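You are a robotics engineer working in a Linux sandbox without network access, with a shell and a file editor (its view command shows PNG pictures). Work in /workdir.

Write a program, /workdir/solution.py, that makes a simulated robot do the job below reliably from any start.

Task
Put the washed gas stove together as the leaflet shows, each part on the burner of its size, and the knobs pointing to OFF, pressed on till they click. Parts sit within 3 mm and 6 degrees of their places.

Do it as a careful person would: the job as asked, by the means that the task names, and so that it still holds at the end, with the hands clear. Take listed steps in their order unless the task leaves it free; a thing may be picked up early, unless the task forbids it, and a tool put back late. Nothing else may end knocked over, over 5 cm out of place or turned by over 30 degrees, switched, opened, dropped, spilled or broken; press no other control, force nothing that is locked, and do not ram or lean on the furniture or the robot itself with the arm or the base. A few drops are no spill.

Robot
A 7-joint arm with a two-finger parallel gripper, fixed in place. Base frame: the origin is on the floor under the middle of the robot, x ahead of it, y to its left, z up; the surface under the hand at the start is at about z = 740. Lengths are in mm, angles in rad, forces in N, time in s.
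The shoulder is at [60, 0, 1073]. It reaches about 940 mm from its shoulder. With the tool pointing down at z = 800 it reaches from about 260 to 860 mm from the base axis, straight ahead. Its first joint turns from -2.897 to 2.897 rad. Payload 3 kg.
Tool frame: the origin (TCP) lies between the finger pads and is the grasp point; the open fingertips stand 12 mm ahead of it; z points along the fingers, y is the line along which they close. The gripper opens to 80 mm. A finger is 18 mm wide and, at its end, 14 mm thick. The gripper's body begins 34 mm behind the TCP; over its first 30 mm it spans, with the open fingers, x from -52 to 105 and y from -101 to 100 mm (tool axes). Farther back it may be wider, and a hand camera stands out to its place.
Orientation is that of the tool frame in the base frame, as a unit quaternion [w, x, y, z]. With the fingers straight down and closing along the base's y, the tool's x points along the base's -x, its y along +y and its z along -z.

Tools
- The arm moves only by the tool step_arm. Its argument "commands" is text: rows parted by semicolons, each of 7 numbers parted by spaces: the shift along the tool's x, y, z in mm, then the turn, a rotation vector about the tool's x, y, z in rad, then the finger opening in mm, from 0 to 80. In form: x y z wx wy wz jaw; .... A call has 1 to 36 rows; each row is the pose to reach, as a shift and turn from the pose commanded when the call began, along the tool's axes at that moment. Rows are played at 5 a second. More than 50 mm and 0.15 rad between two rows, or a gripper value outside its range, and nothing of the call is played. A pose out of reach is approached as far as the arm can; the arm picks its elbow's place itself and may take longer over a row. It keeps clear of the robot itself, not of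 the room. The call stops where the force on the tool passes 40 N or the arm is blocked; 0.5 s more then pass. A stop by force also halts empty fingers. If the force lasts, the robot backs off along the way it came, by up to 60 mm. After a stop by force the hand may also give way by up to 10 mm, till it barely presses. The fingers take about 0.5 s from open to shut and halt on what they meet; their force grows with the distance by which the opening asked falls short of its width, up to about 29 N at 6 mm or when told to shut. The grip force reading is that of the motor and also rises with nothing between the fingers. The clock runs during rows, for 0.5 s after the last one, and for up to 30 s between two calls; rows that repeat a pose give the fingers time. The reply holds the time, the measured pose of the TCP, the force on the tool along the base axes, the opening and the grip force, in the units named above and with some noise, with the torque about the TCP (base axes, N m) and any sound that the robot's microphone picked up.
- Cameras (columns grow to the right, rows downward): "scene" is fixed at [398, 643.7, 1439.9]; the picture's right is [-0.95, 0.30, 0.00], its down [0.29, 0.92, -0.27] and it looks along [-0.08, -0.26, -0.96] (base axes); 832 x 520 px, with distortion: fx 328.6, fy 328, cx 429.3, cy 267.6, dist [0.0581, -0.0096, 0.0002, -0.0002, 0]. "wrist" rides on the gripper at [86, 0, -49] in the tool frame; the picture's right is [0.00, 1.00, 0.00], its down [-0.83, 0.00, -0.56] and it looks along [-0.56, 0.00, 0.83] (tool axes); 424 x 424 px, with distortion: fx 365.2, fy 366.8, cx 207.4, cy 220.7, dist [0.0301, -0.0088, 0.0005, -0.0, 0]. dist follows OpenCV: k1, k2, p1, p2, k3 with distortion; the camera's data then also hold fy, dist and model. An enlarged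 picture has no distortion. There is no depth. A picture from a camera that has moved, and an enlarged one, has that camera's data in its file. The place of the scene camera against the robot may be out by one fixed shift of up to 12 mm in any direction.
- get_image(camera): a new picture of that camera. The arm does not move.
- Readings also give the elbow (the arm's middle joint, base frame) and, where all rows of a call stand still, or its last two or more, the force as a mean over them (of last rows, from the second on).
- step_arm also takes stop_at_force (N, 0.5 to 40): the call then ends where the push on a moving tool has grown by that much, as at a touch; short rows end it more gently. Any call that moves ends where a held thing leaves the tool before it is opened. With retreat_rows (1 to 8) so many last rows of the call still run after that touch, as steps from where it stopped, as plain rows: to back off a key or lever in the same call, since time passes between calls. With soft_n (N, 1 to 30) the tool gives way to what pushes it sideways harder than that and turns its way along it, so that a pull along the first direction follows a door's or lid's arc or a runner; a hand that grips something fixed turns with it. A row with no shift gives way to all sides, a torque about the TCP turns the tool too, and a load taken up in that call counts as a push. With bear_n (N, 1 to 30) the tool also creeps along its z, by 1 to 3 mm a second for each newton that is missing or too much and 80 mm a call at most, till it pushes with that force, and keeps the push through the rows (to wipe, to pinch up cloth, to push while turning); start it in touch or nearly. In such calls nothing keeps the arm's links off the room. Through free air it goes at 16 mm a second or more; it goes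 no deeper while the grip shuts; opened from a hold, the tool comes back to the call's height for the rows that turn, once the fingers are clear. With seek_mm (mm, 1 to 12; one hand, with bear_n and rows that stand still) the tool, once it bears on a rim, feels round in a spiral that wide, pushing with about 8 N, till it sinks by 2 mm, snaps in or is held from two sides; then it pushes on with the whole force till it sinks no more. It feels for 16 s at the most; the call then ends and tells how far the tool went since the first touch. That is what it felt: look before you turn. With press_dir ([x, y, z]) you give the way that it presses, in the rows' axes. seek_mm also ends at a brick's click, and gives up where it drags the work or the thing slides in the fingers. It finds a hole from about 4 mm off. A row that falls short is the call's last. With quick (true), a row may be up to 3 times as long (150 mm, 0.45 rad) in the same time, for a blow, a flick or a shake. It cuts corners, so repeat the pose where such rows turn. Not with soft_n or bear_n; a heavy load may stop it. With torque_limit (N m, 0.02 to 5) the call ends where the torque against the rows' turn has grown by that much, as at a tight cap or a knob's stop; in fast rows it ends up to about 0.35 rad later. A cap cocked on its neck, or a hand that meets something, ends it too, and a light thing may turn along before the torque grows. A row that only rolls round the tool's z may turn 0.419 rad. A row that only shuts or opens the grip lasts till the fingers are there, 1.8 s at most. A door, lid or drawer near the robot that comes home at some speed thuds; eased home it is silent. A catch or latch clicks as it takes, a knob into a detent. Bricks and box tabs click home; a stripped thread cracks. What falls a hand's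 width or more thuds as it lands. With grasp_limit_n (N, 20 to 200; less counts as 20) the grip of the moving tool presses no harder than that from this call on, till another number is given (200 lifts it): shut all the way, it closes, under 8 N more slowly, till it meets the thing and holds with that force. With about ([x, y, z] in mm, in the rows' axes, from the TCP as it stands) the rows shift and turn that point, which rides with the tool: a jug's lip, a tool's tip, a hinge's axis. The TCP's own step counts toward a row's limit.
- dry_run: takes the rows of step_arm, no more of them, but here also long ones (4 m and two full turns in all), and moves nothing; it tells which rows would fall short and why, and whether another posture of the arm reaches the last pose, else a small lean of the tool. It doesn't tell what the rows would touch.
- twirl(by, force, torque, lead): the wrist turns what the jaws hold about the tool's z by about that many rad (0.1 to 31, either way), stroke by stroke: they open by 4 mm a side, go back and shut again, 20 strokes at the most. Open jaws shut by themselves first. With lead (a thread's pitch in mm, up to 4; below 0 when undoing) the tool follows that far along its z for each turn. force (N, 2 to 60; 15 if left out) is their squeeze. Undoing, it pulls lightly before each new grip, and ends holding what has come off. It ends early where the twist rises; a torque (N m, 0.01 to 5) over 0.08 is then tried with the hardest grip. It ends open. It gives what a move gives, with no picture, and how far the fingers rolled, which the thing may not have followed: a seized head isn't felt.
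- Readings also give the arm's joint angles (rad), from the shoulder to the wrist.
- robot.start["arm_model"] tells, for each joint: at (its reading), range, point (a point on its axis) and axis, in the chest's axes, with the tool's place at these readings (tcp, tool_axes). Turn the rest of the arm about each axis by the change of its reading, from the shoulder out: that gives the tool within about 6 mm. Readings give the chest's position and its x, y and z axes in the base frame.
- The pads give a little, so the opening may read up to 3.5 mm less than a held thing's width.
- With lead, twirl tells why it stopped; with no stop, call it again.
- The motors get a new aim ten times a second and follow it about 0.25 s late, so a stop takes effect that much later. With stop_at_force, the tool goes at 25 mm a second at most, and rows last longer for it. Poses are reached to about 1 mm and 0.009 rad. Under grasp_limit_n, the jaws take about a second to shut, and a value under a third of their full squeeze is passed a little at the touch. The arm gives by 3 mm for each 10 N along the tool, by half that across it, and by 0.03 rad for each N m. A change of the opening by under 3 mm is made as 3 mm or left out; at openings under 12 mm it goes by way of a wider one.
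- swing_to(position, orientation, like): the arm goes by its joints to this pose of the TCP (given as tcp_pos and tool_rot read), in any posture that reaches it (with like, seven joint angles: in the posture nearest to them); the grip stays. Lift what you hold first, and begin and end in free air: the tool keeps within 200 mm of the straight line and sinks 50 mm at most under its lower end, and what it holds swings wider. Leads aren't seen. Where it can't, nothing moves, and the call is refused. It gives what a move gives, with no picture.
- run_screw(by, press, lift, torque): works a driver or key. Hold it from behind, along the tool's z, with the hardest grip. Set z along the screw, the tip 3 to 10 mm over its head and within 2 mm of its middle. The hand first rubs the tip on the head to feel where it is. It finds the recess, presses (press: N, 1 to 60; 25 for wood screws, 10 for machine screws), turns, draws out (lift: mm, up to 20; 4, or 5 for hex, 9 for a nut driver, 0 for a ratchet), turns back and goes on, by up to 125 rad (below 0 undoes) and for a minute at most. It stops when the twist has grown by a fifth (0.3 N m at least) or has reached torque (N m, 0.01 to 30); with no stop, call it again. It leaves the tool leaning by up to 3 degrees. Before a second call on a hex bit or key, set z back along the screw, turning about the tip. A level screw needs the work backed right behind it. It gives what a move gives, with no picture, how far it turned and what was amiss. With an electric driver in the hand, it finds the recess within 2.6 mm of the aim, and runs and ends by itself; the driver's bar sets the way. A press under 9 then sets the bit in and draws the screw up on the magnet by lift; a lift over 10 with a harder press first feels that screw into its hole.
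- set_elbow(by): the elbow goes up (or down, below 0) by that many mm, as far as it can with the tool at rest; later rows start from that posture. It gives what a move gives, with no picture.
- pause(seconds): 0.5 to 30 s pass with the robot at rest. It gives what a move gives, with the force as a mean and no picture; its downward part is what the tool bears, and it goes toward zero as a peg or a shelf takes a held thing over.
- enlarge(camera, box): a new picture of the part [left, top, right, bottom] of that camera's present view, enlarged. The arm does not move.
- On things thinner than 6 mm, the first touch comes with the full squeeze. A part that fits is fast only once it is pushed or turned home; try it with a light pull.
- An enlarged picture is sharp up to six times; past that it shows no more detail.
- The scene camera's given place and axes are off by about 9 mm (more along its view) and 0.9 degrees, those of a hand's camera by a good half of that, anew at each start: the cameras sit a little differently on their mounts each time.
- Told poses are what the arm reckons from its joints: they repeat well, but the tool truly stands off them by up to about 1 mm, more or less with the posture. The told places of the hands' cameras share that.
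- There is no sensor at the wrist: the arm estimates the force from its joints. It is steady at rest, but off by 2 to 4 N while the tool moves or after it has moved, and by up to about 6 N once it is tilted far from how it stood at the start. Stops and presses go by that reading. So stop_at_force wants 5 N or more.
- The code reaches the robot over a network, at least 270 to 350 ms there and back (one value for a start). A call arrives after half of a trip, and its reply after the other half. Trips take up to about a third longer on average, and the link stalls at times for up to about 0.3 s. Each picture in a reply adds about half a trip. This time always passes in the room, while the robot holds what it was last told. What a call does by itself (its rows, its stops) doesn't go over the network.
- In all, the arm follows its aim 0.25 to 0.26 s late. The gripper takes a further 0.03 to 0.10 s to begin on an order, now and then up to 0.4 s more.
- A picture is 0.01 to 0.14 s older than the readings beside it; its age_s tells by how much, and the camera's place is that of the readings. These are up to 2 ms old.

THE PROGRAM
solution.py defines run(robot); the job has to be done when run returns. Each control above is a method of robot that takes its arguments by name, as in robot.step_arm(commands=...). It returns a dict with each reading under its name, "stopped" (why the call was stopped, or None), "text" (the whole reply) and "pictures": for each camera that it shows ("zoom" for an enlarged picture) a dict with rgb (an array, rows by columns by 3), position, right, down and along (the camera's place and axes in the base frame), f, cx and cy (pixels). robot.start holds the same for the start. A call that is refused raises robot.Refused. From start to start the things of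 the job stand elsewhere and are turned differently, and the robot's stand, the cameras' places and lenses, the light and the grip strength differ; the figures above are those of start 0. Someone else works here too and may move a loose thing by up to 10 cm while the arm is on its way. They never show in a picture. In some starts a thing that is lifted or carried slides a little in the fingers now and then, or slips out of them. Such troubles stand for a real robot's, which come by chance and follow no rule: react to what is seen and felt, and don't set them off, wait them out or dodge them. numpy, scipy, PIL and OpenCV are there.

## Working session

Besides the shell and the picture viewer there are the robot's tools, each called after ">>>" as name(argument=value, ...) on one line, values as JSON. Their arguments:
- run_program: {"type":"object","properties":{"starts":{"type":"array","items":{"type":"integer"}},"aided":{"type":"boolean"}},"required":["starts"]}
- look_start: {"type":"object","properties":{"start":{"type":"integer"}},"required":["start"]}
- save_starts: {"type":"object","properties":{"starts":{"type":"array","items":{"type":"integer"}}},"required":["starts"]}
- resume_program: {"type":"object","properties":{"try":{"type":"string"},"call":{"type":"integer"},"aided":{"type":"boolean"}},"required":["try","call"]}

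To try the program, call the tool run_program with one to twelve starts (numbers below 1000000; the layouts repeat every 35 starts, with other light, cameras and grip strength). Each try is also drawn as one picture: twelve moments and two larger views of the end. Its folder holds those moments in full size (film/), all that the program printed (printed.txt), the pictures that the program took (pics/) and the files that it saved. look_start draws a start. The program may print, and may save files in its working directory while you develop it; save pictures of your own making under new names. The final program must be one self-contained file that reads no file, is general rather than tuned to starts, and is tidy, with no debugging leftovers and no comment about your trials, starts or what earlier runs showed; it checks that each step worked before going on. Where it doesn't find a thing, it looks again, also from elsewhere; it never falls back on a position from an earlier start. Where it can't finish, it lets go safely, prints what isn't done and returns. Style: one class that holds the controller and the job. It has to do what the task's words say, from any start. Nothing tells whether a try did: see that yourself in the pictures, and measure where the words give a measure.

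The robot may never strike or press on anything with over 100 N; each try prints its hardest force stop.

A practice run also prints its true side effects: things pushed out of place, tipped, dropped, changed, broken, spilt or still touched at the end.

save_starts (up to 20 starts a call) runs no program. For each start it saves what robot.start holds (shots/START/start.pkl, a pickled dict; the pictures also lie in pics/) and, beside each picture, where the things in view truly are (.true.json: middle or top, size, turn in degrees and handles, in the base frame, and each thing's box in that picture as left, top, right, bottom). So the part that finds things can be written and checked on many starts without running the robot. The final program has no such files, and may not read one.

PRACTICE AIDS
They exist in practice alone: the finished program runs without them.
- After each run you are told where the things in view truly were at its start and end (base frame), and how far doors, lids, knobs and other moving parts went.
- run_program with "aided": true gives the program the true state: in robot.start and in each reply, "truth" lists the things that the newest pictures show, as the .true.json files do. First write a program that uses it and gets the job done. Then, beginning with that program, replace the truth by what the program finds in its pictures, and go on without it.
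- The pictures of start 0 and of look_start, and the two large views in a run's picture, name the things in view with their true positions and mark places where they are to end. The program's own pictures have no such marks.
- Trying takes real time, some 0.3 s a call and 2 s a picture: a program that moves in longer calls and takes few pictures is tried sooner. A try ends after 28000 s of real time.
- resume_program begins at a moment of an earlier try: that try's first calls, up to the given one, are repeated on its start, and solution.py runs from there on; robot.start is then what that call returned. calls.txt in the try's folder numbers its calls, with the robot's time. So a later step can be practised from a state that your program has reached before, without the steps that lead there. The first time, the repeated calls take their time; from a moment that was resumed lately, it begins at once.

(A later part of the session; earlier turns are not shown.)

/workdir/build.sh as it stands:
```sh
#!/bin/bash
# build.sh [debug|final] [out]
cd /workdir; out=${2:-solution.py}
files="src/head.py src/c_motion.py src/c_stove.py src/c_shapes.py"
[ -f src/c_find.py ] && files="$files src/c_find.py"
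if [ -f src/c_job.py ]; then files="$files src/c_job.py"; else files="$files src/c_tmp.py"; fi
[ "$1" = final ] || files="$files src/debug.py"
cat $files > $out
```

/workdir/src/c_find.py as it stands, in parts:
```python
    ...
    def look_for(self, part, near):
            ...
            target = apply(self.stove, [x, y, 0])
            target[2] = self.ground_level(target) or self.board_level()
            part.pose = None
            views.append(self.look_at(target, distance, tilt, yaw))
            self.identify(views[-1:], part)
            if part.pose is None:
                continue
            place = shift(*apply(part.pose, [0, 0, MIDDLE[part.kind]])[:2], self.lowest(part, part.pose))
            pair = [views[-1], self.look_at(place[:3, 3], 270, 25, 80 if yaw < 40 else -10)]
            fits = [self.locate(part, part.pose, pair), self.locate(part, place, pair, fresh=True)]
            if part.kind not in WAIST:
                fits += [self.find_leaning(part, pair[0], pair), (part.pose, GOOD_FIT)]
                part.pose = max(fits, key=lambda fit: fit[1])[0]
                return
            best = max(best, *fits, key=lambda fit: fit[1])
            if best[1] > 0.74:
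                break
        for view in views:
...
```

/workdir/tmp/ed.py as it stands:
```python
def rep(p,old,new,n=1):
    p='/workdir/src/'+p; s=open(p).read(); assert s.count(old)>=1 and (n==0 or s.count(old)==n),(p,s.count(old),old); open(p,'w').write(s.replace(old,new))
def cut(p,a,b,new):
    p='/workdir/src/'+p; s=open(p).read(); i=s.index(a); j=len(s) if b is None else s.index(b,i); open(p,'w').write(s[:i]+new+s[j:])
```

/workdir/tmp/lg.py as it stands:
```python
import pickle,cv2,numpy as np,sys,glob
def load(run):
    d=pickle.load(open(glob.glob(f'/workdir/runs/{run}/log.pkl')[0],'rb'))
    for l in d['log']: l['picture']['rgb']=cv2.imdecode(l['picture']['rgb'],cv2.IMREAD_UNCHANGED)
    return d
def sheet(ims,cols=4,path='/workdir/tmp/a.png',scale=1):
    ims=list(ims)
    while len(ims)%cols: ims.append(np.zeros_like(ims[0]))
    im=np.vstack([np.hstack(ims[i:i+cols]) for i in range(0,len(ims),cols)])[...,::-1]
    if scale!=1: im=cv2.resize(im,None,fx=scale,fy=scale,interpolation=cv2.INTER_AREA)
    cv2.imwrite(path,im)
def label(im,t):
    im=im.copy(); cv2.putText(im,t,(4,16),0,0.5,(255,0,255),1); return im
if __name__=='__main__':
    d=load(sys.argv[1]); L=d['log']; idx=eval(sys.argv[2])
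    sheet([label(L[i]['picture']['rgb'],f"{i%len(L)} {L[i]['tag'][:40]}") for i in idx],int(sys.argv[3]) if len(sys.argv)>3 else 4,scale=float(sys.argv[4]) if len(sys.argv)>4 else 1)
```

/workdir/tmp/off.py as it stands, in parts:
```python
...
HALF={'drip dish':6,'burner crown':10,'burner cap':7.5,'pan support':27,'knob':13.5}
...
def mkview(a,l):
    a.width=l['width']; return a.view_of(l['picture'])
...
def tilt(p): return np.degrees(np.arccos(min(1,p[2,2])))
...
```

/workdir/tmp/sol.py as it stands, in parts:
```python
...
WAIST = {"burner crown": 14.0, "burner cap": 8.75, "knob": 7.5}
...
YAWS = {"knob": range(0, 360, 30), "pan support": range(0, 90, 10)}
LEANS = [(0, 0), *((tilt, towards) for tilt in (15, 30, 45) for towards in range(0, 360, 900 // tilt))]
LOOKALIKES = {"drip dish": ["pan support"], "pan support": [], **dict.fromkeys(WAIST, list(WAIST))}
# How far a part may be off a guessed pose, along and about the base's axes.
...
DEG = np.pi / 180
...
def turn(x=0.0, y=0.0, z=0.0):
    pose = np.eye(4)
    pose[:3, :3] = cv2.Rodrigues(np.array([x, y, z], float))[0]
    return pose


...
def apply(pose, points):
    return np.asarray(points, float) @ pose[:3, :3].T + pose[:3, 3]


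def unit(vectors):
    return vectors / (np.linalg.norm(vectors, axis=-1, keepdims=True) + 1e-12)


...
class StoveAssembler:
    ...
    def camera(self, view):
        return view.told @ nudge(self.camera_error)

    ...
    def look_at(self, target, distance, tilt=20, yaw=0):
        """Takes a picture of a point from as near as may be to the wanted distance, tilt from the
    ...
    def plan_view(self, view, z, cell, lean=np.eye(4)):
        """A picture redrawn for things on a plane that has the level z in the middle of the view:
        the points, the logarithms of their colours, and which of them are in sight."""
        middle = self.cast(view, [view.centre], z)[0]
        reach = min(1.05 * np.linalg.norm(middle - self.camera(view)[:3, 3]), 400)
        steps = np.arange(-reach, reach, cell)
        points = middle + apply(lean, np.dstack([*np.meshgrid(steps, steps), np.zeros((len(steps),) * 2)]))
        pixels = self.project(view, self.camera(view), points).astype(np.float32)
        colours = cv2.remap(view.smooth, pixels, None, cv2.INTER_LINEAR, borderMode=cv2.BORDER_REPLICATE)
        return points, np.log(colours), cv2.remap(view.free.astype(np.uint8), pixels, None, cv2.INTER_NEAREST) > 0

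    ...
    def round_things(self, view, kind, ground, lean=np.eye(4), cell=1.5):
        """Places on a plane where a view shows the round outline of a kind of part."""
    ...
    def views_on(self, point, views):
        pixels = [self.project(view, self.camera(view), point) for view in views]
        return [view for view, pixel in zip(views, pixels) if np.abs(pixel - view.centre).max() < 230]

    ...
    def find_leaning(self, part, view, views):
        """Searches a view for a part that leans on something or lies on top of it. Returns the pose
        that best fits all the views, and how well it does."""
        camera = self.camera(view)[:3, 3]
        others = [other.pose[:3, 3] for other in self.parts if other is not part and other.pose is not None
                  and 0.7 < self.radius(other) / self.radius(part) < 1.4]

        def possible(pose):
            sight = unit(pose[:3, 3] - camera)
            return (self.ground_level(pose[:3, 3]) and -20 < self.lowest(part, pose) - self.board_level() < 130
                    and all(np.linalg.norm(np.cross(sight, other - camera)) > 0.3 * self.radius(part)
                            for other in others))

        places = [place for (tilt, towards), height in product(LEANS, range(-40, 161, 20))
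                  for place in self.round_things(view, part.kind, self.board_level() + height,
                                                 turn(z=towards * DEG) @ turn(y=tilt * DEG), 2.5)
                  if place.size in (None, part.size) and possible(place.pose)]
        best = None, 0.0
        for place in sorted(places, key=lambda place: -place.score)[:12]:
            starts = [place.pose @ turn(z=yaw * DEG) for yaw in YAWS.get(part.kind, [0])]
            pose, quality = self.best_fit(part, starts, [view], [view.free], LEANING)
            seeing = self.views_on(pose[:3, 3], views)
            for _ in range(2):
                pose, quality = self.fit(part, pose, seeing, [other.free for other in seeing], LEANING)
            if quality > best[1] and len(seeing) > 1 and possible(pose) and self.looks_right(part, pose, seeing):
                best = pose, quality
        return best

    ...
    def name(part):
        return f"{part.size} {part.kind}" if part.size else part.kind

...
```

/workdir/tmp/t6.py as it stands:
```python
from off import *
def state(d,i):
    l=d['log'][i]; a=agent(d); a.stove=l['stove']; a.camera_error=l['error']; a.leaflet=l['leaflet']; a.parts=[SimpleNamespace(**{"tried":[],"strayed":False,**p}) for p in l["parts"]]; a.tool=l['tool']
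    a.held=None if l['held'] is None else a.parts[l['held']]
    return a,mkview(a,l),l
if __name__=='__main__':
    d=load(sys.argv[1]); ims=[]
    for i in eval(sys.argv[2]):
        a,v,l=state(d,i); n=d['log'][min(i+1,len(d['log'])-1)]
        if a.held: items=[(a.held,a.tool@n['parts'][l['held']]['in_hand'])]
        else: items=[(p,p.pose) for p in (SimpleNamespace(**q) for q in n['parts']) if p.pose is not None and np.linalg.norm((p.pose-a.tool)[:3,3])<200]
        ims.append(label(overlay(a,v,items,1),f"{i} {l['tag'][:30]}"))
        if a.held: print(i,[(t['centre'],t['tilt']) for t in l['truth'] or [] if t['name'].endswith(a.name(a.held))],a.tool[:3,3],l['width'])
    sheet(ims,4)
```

View /workdir/tmp/a.png

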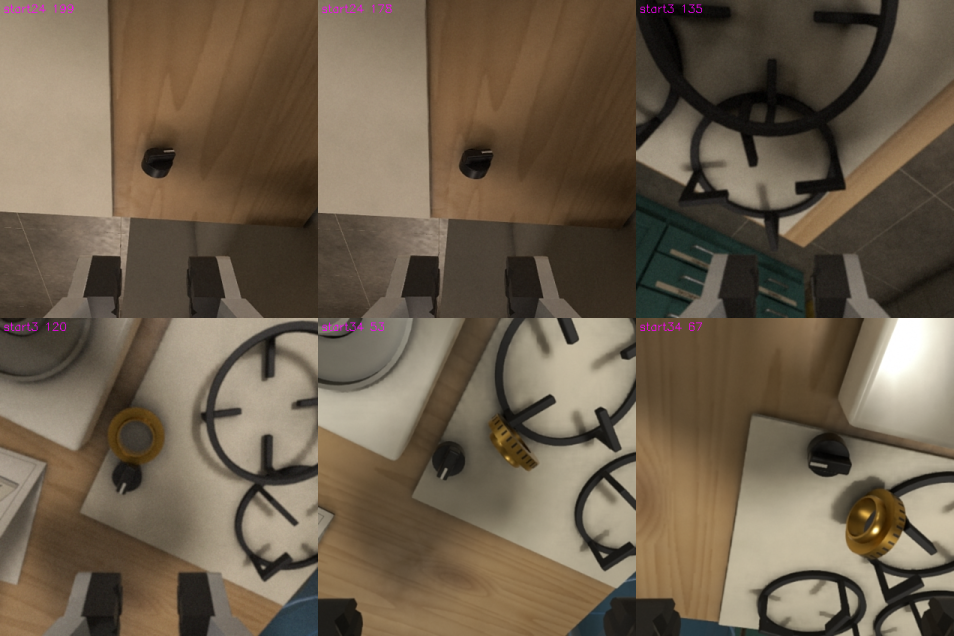

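```bash
cd /workdir && cat > tmp/e6.py <<'EOF'
from ed import *
rep('head.py','''LEANS = [(0, 0), *((tilt, towards) for tilt in (15, 30, 45) for towards in range(0, 360, 900 // tilt))]
''','''# The slants that are searched for a stray part: a number of steps, and their direction.
LEANS = [(0, 0), *((steps, towards) for steps in (1, 2, 3) for towards in range(0, 360, 60 // steps))]
''')
rep('c_find.py','''        places = [place for (tilt, towards), height in product(LEANS, range(-40, 161, 20))
''','''        step = 30 if part.kind in WAIST else 15
        places = [place for (steps, towards), height in product(LEANS, range(-40, 161, 20))
''')
rep('c_find.py','''turn(z=towards * DEG) @ turn(y=tilt * DEG), 2.5)''','''turn(z=towards * DEG) @ turn(y=steps * step * DEG), 2.5)''')
EOF
cd tmp && python e6.py && ../build.sh debug tmp/sol.py && cat > t71.py <<'EOF'
from t6 import *
import re
for run,kind,size in eval(sys.argv[1]):
    d=load(run); lines=open(f'/workdir/runs/{run}/diag.txt').read().splitlines()
    k=[i for i,l in enumerate(lines) if f'DROP {size} {kind}' in l][0]; first=int([l for l in lines[k:] if 'LOOKFOR' in l][0].split()[-1])
    idx=[]
    for i in range(first,len(d['log'])):
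        if 'look_for' not in d['log'][i]['tag']: break
        idx.append(i)
    a,_,l=state(d,idx[-1]); a.leaflet_half_width=216; views=[mkview(a,d['log'][i]) for i in idx]
    part=[p for p in a.parts if p.kind==kind and p.size==size][0]; part.pose=None
    T=[t for i in idx for t in d['log'][i]['truth'] if t['name']==f'{size} {kind}'][-1]; c=np.array(T['centre'])
    out=[]
    for v in a.views_on(c,views):
        pose,q=a.find_leaning(part,v,views)
        if pose is not None: out.append(f"{q:.2f}/{np.linalg.norm(apply(pose,[0,0,HALF[kind]])-c):.0f}mm/{tilt(pose):.0f}")
    print(run,kind,'true tilt',T['tilt'],' '.join(out),flush=True)
EOF
export OMP_NUM_THREADS=1; (python t71.py "[('046_start34','burner crown','large'),('045_start2','burner crown','small')]" > o1.txt 2>&1 &  python t71.py "[('045_start9','burner crown','large'),('045_start2','burner cap','large')]" > o2.txt 2>&1; wait); cat o1.txt o2.txt
```

```text
046_start34 burner crown true tilt 90 0.75/2mm/90 0.46/9mm/69 0.40/10mm/73 0.75/2mm/90 0.40/6mm/34 0.38/29mm/29 0.47/11mm/97 0.32/253mm/27 0.41/6mm/35 0.76/2mm/90
045_start2 burner crown true tilt 0 0.36/234mm/30 0.36/117mm/76 0.46/234mm/85 0.35/85mm/67 0.55/292mm/77 0.35/191mm/35 0.85/1mm/1 0.43/196mm/106 0.48/4mm/53
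045_start9 burner crown true tilt 90 0.36/212mm/46 0.40/256mm/12 0.31/3mm/71 0.23/136mm/39 0.39/206mm/60 0.34/51mm/82 0.40/256mm/35 0.25/163mm/89 0.28/191mm/64 0.24/199mm/22 0.32/203mm/62 0.35/32mm/99 0.38/193mm/83
045_start2 burner cap true tilt 9 0.35/366mm/53 0.80/1mm/9 0.38/110mm/7 0.80/1mm/9 0.35/107mm/37 0.42/113mm/16 0.80/1mm/9 0.39/109mm/10 0.38/107mm/8 0.43/113mm/14
```

```bash
cd /workdir && ./build.sh debug && python -c "import solution; print('ok')" && cd tmp && python - <<'EOF'
from lg import *
d=load('046_start34')
print([(i,l['call'],l['tag'][:22]) for i,l in enumerate(d['log']) if 45<=i<=50])
EOF
```

```text
ok
[(45, 116, 'check_load<check_load<'), (46, 125, 'look_at<look_for<look_'), (47, 127, 'look_at<look_for<look_'), (48, 129, 'look_at<look_for<look_'), (49, 131, 'look_at<look_for<look_'), (50, 133, 'look_at<look_for<look_')]
```

>>> resume_program(try="046_start34", call=125, aided=true)

```text
start 34: the program ran to its end; ended at 868 s after 194 calls; force stops 0; side effects: none; picture: runs/047_start34/film.png
truly, at the start (base frame, mm): gas stove middle [427.0, 392.0, 782.0], turned -45.0 degrees; large drip dish middle [839.0, 52.0, 754.0], turned -45.0 degrees; large burner crown middle [223.0, 760.0, 758.0], turned -45.0 degrees; large burner cap middle [732.0, 117.0, 755.0], turned -45.0 degrees; pan support middle [-21.0, 700.0, 775.0], turned -45.0 degrees; small drip dish middle [730.0, -58.0, 754.0], turned -45.0 degrees; small burner crown middle [32.0, 583.0, 758.0], turned -45.0 degrees; small burner cap middle [703.0, 229.0, 755.0], turned 125.0 degrees; pan support middle [156.0, 643.0, 775.0], turned -30.0 degrees; medium drip dish middle [597.0, 71.0, 754.0], turned -140.0 degrees; medium burner crown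 middle [76.0, 504.0, 758.0], turned -113.0 degrees; medium burner cap middle [658.0, 177.0, 755.0], turned -45.0 degrees; pan support middle [99.0, 820.0, 775.0], turned -15.0 degrees; stove knob middle [279.0, 697.0, 761.0], turned -45.0 degrees; stove knob middle [793.0, 262.0, 761.0], turned 105.0 degrees; stove knob middle [833.0, 215.0, 761.0], turned -39.0 degrees
truly, at the end (base frame, mm): gas stove middle [427.0, 392.0, 782.0], turned -45.0 degrees; large drip dish middle [327.0, 531.0, 812.0], turned 155.0 degrees; large burner crown middle [228.0, 688.0, 778.0], turned -64.0 degrees; large burner cap middle [732.0, 117.0, 755.0], turned -45.0 degrees; pan support middle [-21.0, 700.0, 775.0], turned -45.0 degrees; small drip dish middle [446.0, 411.0, 812.0], turned -131.0 degrees; small burner crown middle [446.0, 410.0, 826.0], turned -121.0 degrees; small burner cap middle [703.0, 229.0, 755.0], turned 125.0 degrees; pan support middle [155.0, 643.0, 775.0], turned -30.0 degrees; medium drip dish middle [565.0, 288.0, 812.0], turned -151.0 degrees; medium burner crown middle [566.0, 289.0, 826.0], turned -113.0 degrees; medium burner cap middle [658.0, 177.0, 755.0], turned -45.0 degrees; pan support middle [99.0, 820.0, 775.0], turned -15.0 degrees; stove knob middle [296.0, 693.0, 761.0], turned -43.0 degrees; stove knob middle [793.0, 262.0, 761.0], turned 105.0 degrees; stove knob middle [833.0, 215.0, 761.0], turned -39.0 degrees
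 Not done: large burner crown, large burner cap, small burner cap, medium burner cap, pan support, pan support, pan support, knob, knob, knob lookfor large crown x1
calls 194 pics 83 sim 868.3 cpu 416
```

```bash
cd /workdir && grep "leaning pic" runs/047_start34/diag.txt | sort -k4 -n -r | head -5; tail -3 runs/047_start34/diag.txt | cut -c1-100; grep -n "leaflet" runs/047_start34/diag.txt
```

```text
  locate pic 75 q 0.46 moved [-0.3  0.2 -0.1] vs truth [-24.6   5.5 -22.6] tilt 37.0/90 dyaw 0.0
Stopped: the large burner crown was not found
Not done: large burner crown, large burner cap, small burner cap, medium burner cap, pan support, pa
3:leaflet [ -4. 211. -66.] -6 216 missing ['large burner crown']
```

```bash
cd /workdir/tmp && export OMP_NUM_THREADS=1 && python - <<'EOF'
from t6 import *
d=load('047_start34'); idx=[i for i,l in enumerate(d['log']) if 'look_for' in l['tag']]
a,_,l=state(d,idx[-1]); a.leaflet_half_width=216; allv={i:mkview(a,d['log'][i]) for i in idx}
part=[p for p in a.parts if p.kind=='burner crown' and p.size=='large'][0]; part.pose=None; c=np.array([228,688,778.])
print([(a.name(p),round(np.linalg.norm(p.pose[:3,3]-c))) for p in a.parts if p.pose is not None and np.linalg.norm(p.pose[:3,3]-c)<110])
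views=list(allv.values())
for i,v in allv.items():
    if a.views_on(c,[v]):
        pose,q=a.find_leaning(part,v,views); cam=a.camera(v)[:3,3]-c
        print(i,'from az %.0f tilt %.0f'%(np.degrees(np.arctan2(cam[1],cam[0])),np.degrees(np.arccos(unit(cam)[2]))),None if pose is None else f"{q:.2f}/{np.linalg.norm(apply(pose,[0,0,10])-c):.0f}mm/{tilt(pose):.0f}",flush=True)
EOF
```

```text
[('pan support', 90), ('knob', 76)]
57 from az -94 tilt 46 0.42/13mm/71
59 from az -83 tilt 21 0.48/11mm/87
61 from az -118 tilt 43 0.40/4mm/34
62 from az -18 tilt 33 0.77/1mm/90
64 from az -172 tilt 20 0.25/277mm/19
69 from az -66 tilt 65 None
70 from az -33 tilt 61 0.40/13mm/45
72 from az -68 tilt 55 0.52/10mm/84
74 from az -9 tilt 44 0.45/8mm/44
75 from az -126 tilt 35 0.77/1mm/90
```

```bash
cd /workdir && cat > tmp/e7.py <<'EOF'
from ed import *
rep('c_find.py','''            pair = [views[-1], self.look_at(place[:3, 3], 270, 25, 80 if yaw < 40 else -10)]
''','''            views.append(self.look_at(place[:3, 3], 270, 25, 80 if yaw < 40 else -10))
            pair = views[-2:]
''')
EOF
cd tmp && python e7.py && cd .. && ./build.sh debug && python -c "import solution; print('ok')"
```

```text
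ok
```

>>> resume_program(try="046_start34", call=125, aided=true)

```text
start 34: the program ran to its end; ended at 1351 s after 396 calls; force stops 0; side effects: none; picture: runs/048_start34/film.png
truly, at the start (base frame, mm): gas stove middle [427.0, 392.0, 782.0], turned -45.0 degrees; large drip dish middle [839.0, 52.0, 754.0], turned -45.0 degrees; large burner crown middle [223.0, 760.0, 758.0], turned -45.0 degrees; large burner cap middle [732.0, 117.0, 755.0], turned -45.0 degrees; pan support middle [-21.0, 700.0, 775.0], turned -45.0 degrees; small drip dish middle [730.0, -58.0, 754.0], turned -45.0 degrees; small burner crown middle [32.0, 583.0, 758.0], turned -45.0 degrees; small burner cap middle [703.0, 229.0, 755.0], turned 125.0 degrees; pan support middle [156.0, 643.0, 775.0], turned -30.0 degrees; medium drip dish middle [597.0, 71.0, 754.0], turned -140.0 degrees; medium burner crown middle [76.0, 504.0, 758.0], turned -113.0 degrees; medium burner cap middle [658.0, 177.0, 755.0], turned -45.0 degrees; pan support middle [99.0, 820.0, 775.0], turned -15.0 degrees; stove knob middle [279.0, 697.0, 761.0], turned -45.0 degrees; stove knob middle [793.0, 262.0, 761.0], turned 105.0 degrees; stove knob middle [833.0, 215.0, 761.0], turned -39.0 degrees
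truly, at the end (base frame, mm): gas stove middle [427.0, 392.0, 782.0], turned -45.0 degrees; large drip dish middle [327.0, 532.0, 812.0], turned 172.0 degrees; large burner crown middle [327.0, 531.0, 826.0], turned -43.0 degrees; large burner cap middle [327.0, 532.0, 837.0], turned -76.0 degrees; pan support middle [328.0, 532.0, 833.0], turned -136.0 degrees; small drip dish middle [447.0, 411.0, 812.0], turned -131.0 degrees; small burner crown middle [446.0, 411.0, 826.0], turned -121.0 degrees; small burner cap middle [447.0, 411.0, 837.0], turned 79.0 degrees; pan support middle [567.0, 290.0, 833.0], turned -136.0 degrees; medium drip dish middle [565.0, 289.0, 812.0], turned -149.0 degrees; medium burner crown middle [565.0, 289.0, 826.0], turned -128.0 degrees; medium burner cap middle [566.0, 288.0, 837.0], turned -76.0 degrees; pan support middle [447.0, 409.0, 833.0], turned 44.0 degrees; stove knob middle [472.0, 198.0, 823.0], turned -46.0 degrees; stove knob middle [353.0, 319.0, 823.0], turned -46.0 degrees; stove knob middle [234.0, 440.0, 823.0], turned -46.0 degrees
 The stove is put together. lookfor large crown x2
calls 396 pics 141 sim 1351.0 cpu 328
```

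```bash
cd /workdir && rm -rf src_bak_c8b && cp -r src src_bak_c8b && ./build.sh final && cp solution.py tmp/final_v4.py && python -c "import solution; print('ok')" && awk 'length>120' solution.py | wc -l; grep -c "truth\|pickle\|open(\|Debug\|imwrite" solution.py; grep -n "^class \|print(" solution.py; python - <<'EOF'
import ast,re
s=open('/workdir/solution.py').read(); t=ast.parse(s)
names=[n.name for n in ast.walk(t) if isinstance(n,ast.FunctionDef)]+[x.id for n in t.body if isinstance(n,ast.Assign) for x in ast.walk(n.targets[0]) if isinstance(x,ast.Name)]
print('unused:',[n for n in names if len(re.findall(r'\b'+n+r'\b',s))<2 and n!='__init__'])
EOF
sed -n '/^# How a knob/,/^GOOD_FIT/p;/def find_leaning/,/choosing grips/p' solution.py
```

```text
ok
0
0
100:class StoveAssembler:
1502:                print(f"Stopped: {reason}")
1505:        print(f"Not done: {', '.join(undone)}" if undone else "The stove is put together.")
unused: []
# How a knob can lie other than upright: its tilt, the direction of that, and its turn about its own axis.
KNOB_RESTS = [*product([180], range(0, 180, 45), [0]), *product([134], range(0, 360, 15), [0]),
              *product([90], range(0, 360, 30), range(0, 360, 45))]
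YAWS = {"knob": range(0, 360, 30), "pan support": range(0, 90, 10)}
# The slants that are searched for a stray part: a number of steps, and their direction.
LEANS = [(0, 0), *((steps, towards) for steps in (1, 2, 3) for towards in range(0, 360, 60 // steps))]
LOOKALIKES = {"drip dish": ["pan support"], "pan support": [], **dict.fromkeys(WAIST, list(WAIST))}
# How far a part may be off a guessed pose, along and about the base's axes.
LYING_FLAT, LYING_ASKEW = (15, 15, 4, 0.04, 0.04, 0.3), (15, 15, 8, 0.4, 0.4, 0.4)
LEANING = (20, 20, 20, 0.4, 0.4, 0.4)
GOOD_FIT = 0.6
    def find_leaning(self, part, view, views):
        """Searches a view for a part that leans on something or lies on top of it. Returns the pose
        that best fits all the views, and how well it does."""
        camera = self.camera(view)[:3, 3]
        others = [other.pose[:3, 3] for other in self.parts if other is not part and other.pose is not None
                  and 0.7 < self.radius(other) / self.radius(part) < 1.4]

        def possible(pose):
            sight = unit(pose[:3, 3] - camera)
            return (self.ground_level(pose[:3, 3]) and -20 < self.lowest(part, pose) - self.board_level() < 130
                    and all(np.linalg.norm(np.cross(sight, other - camera)) > 0.3 * self.radius(part)
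                            for other in others))

        step = 30 if part.kind in WAIST else 15
        places = [place for (steps, towards), height in product(LEANS, range(-40, 161, 20))
                  for place in self.round_things(view, part.kind, self.board_level() + height,
                                                 turn(z=towards * DEG) @ turn(y=steps * step * DEG), 2.5)
                  if place.size in (None, part.size) and possible(place.pose)]
        best = None, 0.0
        for place in sorted(places, key=lambda place: -place.score)[:12]:
            starts = [place.pose @ turn(z=yaw * DEG) for yaw in YAWS.get(part.kind, [0])]
            pose, quality = self.best_fit(part, starts, [view], [view.free], LEANING)
            seeing = self.views_on(pose[:3, 3], views)
            for _ in range(2):
                pose, quality = self.fit(part, pose, seeing, [other.free for other in seeing], LEANING)
            if quality > best[1] and len(seeing) > 1 and possible(pose) and self.looks_right(part, pose, seeing):
                best = pose, quality
        return best

    def look_for(self, part, near):
        """Searches for a part, first round a point and then all over the work's area. What is found
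        is also looked at from a second side. If it lies flat nowhere, it is searched for at a slant."""
        part.strayed = True
        local = apply(np.linalg.inv(self.stove), near)
        spots = sorted(product((-520, -350, -170, 0, 170, 350, 520), (-120, 110)),
                       key=lambda spot: np.linalg.norm(spot - local[:2]))
        stations = [(*local[:2], 330, 22, 0), (*local[:2], 300, 30, 80), (*local[:2], 230, 30, -50)]
        stations += [(*spot, distance, tilt, yaw) for distance, tilt, yaw in ((340, 20, 0), (280, 34, 70))
                     for spot in spots]
        best, views = (None, GOOD_FIT), []
        for x, y, distance, tilt, yaw in stations:
            target = apply(self.stove, [x, y, 0])
            target[2] = self.ground_level(target) or self.board_level()
            part.pose = None
            views.append(self.look_at(target, distance, tilt, yaw))
            self.identify(views[-1:], part)
            if part.pose is None:
                continue
            place = shift(*apply(part.pose, [0, 0, MIDDLE[part.kind]])[:2], self.lowest(part, part.pose))
            views.append(self.look_at(place[:3, 3], 270, 25, 80 if yaw < 40 else -10))
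            pair = views[-2:]
            fits = [self.locate(part, part.pose, pair), self.locate(part, place, pair, fresh=True)]
            if part.kind not in WAIST:
                fits += [self.find_leaning(part, pair[0], pair), (part.pose, GOOD_FIT)]
                part.pose = max(fits, key=lambda fit: fit[1])[0]
                return
            best = max(best, *fits, key=lambda fit: fit[1])
            if best[1] > 0.74:
                break
        for view in views:
            if best[1] <= 0.7:
                best = max(best, self.find_leaning(part, view, views), key=lambda fit: fit[1])
        part.pose = best[0]
        if part.pose is None:
            raise RuntimeError(f"the {self.name(part)} was not found")

    # ------------------------------------------------------------------ choosing grips
```

```bash
cd /workdir/tmp && export OMP_NUM_THREADS=1 && cat > t72.py <<'EOF'
from t6 import *
d=load('047_start34'); a,v,l=state(d,60); z=a.camera(v)[2,3]
for dz in (-0.3,0,0.3,30):
    try: print(dz,len(a.round_things(v,'burner crown',z+dz-13,turn(y=0.5),2.5)),end='; ')
    except Exception as e: print(dz,type(e).__name__,end='; ')
print()
EOF
../build.sh debug tmp/sol.py && python t72.py && python - <<'EOF'
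from ed import *
rep('c_find.py','reach = min(1.05 * np.linalg.norm(middle - self.camera(view)[:3, 3]), 400)','reach = np.clip(1.05 * np.linalg.norm(middle - self.camera(view)[:3, 3]), 50, 400)')
EOF
../build.sh debug tmp/sol.py && python t72.py && cd .. && rm -rf src_bak_c8b && cp -r src src_bak_c8b && ./build.sh final && cp solution.py tmp/final_v4.py && python -c "import solution; print('ok')" && md5sum solution.py
```

```text
-0.3 ValueError; 0 error; 0.3 ValueError; 30 0; 
-0.3 0; 0 0; 0.3 0; 30 0; 
ok
93e4d12516914e0d02761b03c004a268  solution.py
```

```bash
cd /workdir && md5sum solution.py tmp/final_v4.py tmp/final_v3.py && wc -l solution.py && cat tmp/chk41.py | head -80 && ls
```

```text
93e4d12516914e0d02761b03c004a268  solution.py
93e4d12516914e0d02761b03c004a268  tmp/final_v4.py
0c4ab35b6b293ab457228750f12afa42  tmp/final_v3.py
1509 solution.py
import numpy as np
# stove (x,y,yaw); then large dish,crown,cap; small ...; medium ...; supports (x,y,yaw) x3; knobs (x,y,yaw) x3
D={
167:((488,318,-45),[(387,456),(386,456),(385,456),(506,337),(507,336),(506,336),(627,217),(626,216),(626,216)],[(506,336,-136),(626,216,-135),(387,457,-45)],[(414,245,-45),(535,124,-45),(294,365,-45)]),
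173:((488,248,-45),[(386,387),(386,386),(386,387),(506,267),(506,266),(507,266),(626,146),(627,145),(627,145)],[(626,147,-135),(507,267,-46),(386,386,45)],[(414,174,-45),(294,294,-45),(535,54,-45)]),
145:((417,318,-45),[(316,457),(315,457),(315,456),(436,337),(436,337),(436,338),(557,217),(556,217),(557,216)],[(435,336,45),(556,217,-135),(316,457,-46)],[(223,365,-45),(344,245,-45),(464,124,-45)]),
146:((453,283,-45),[(352,422),(350,421),(350,421),(472,302),(471,301),(472,301),(592,181),(591,181),(591,181)],[(471,301,-135),(592,181,-134),(350,422,45)],[(379,209,-45),(259,330,-45),(499,89,-45)]),
147:((470,-70,-90),[(496,100),(496,100),(496,100),(496,-70),(496,-70),(496,-71),(496,-240),(496,-240),(496,-240)],[(495,-70,-180),(496,-241,-90),(495,99,0)],[(366,-70,-90),(366,-240,-90),(366,100,-90)]),
148:((411,305,-45),[(309,444),(309,443),(309,443),(429,325),(430,324),(429,324),(551,205),(551,204),(551,204)],[(429,324,-134),(551,204,-134),(308,443,46)],[(338,231,-45),(459,112,-45),(217,350,-45)]),
149:((488,78,-90),[(515,249),(515,248),(515,248),(515,78),(515,78),(515,78),(514,-92),(513,-92),(514,-93)],[(514,-92,0),(515,77,-90),(516,248,0)],[(385,249,-90),(383,-91,-90),(384,79,-90)]),
150:((401,370,-45),[(301,509),(300,510),(300,510),(419,389),(420,389),(420,389),(539,268),(539,268),(539,268)],[(420,389,44),(540,268,-135),(300,509,45)],[(327,297,-45),(446,176,-45),(208,419,-45)]),
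151:((417,318,-45),[(316,457),(315,457),(315,457),(435,336),(435,336),(436,336),(557,217),(556,216),(556,215)],[(315,457,-135),(435,336,-45),(556,217,-45)],[(344,245,-45),(223,365,-45),(464,124,-45)]),
152:((417,389,-45),[(315,529),(315,528),(314,528),(436,408),(436,407),(436,407),(557,287),(556,287),(557,287)],[(436,408,-135),(556,287,-135),(315,528,45)],[(223,436,-45),(344,315,-45),(464,195,-45)]),
153:((470,-170,-90),[(496,1),(496,0),(496,0),(496,-170),(496,-170),(495,-170),(496,-340),(496,-341),(496,-340)],[(496,-1,-180),(496,-340,180),(496,-171,-90)],[(366,-170,-90),(366,-340,-90),(366,0,-90)]),
154:((470,80,-90),[(497,251),(496,250),(496,250),(497,80),(497,80),(497,79),(496,-90),(496,-91),(496,-90)],[(496,251,0),(496,80,-90),(496,-90,0)],[(366,250,-90),(366,80,-90),(366,-90,-90)]),
}
for s,((x,y,yaw),sized,sup,kn) in D.items():
    k=np.array(kn)[:,:2].astype(float)
    a=np.radians(yaw); r=np.array([np.cos(a),np.sin(a)])
    k=k[np.argsort(k@r)]; r=(k[2]-k[0])/np.linalg.norm(k[2]-k[0])   # the stems give the yaw more finely than the rounded figure
    b=np.array([-r[1],r[0]]); o=np.array([x,y])+26*b
    B=[o-170*r,o,o+170*r]
    e=[np.linalg.norm(np.array(p)-B[i//3]) for i,p in enumerate(sized)]
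    si=[int(np.argmin([np.linalg.norm(np.array(p[:2])-c) for c in B])) for p in sup]
    es=[np.linalg.norm(np.array(p[:2])-B[i]) for p,i in zip(sup,si)]
    ek=[np.linalg.norm(p-(c-130*b)) for p,c in zip(k,B)]
    t=[abs((p[2]-yaw+45)%90-45) for p in sup]+[abs(p[2]-yaw) for p in kn]
    print(s,'worst mm: sized %.1f supports %.1f knobs %.1f; worst turn %d deg; supports on'%(max(e),max(es),max(ek),max(t)),sorted(si))
build.sh
pics
runs
shots
solution.py
src
src_bak_c3
src_bak_c5
src_bak_c7
src_bak_c8
src_bak_c8b
start0
tmp
```

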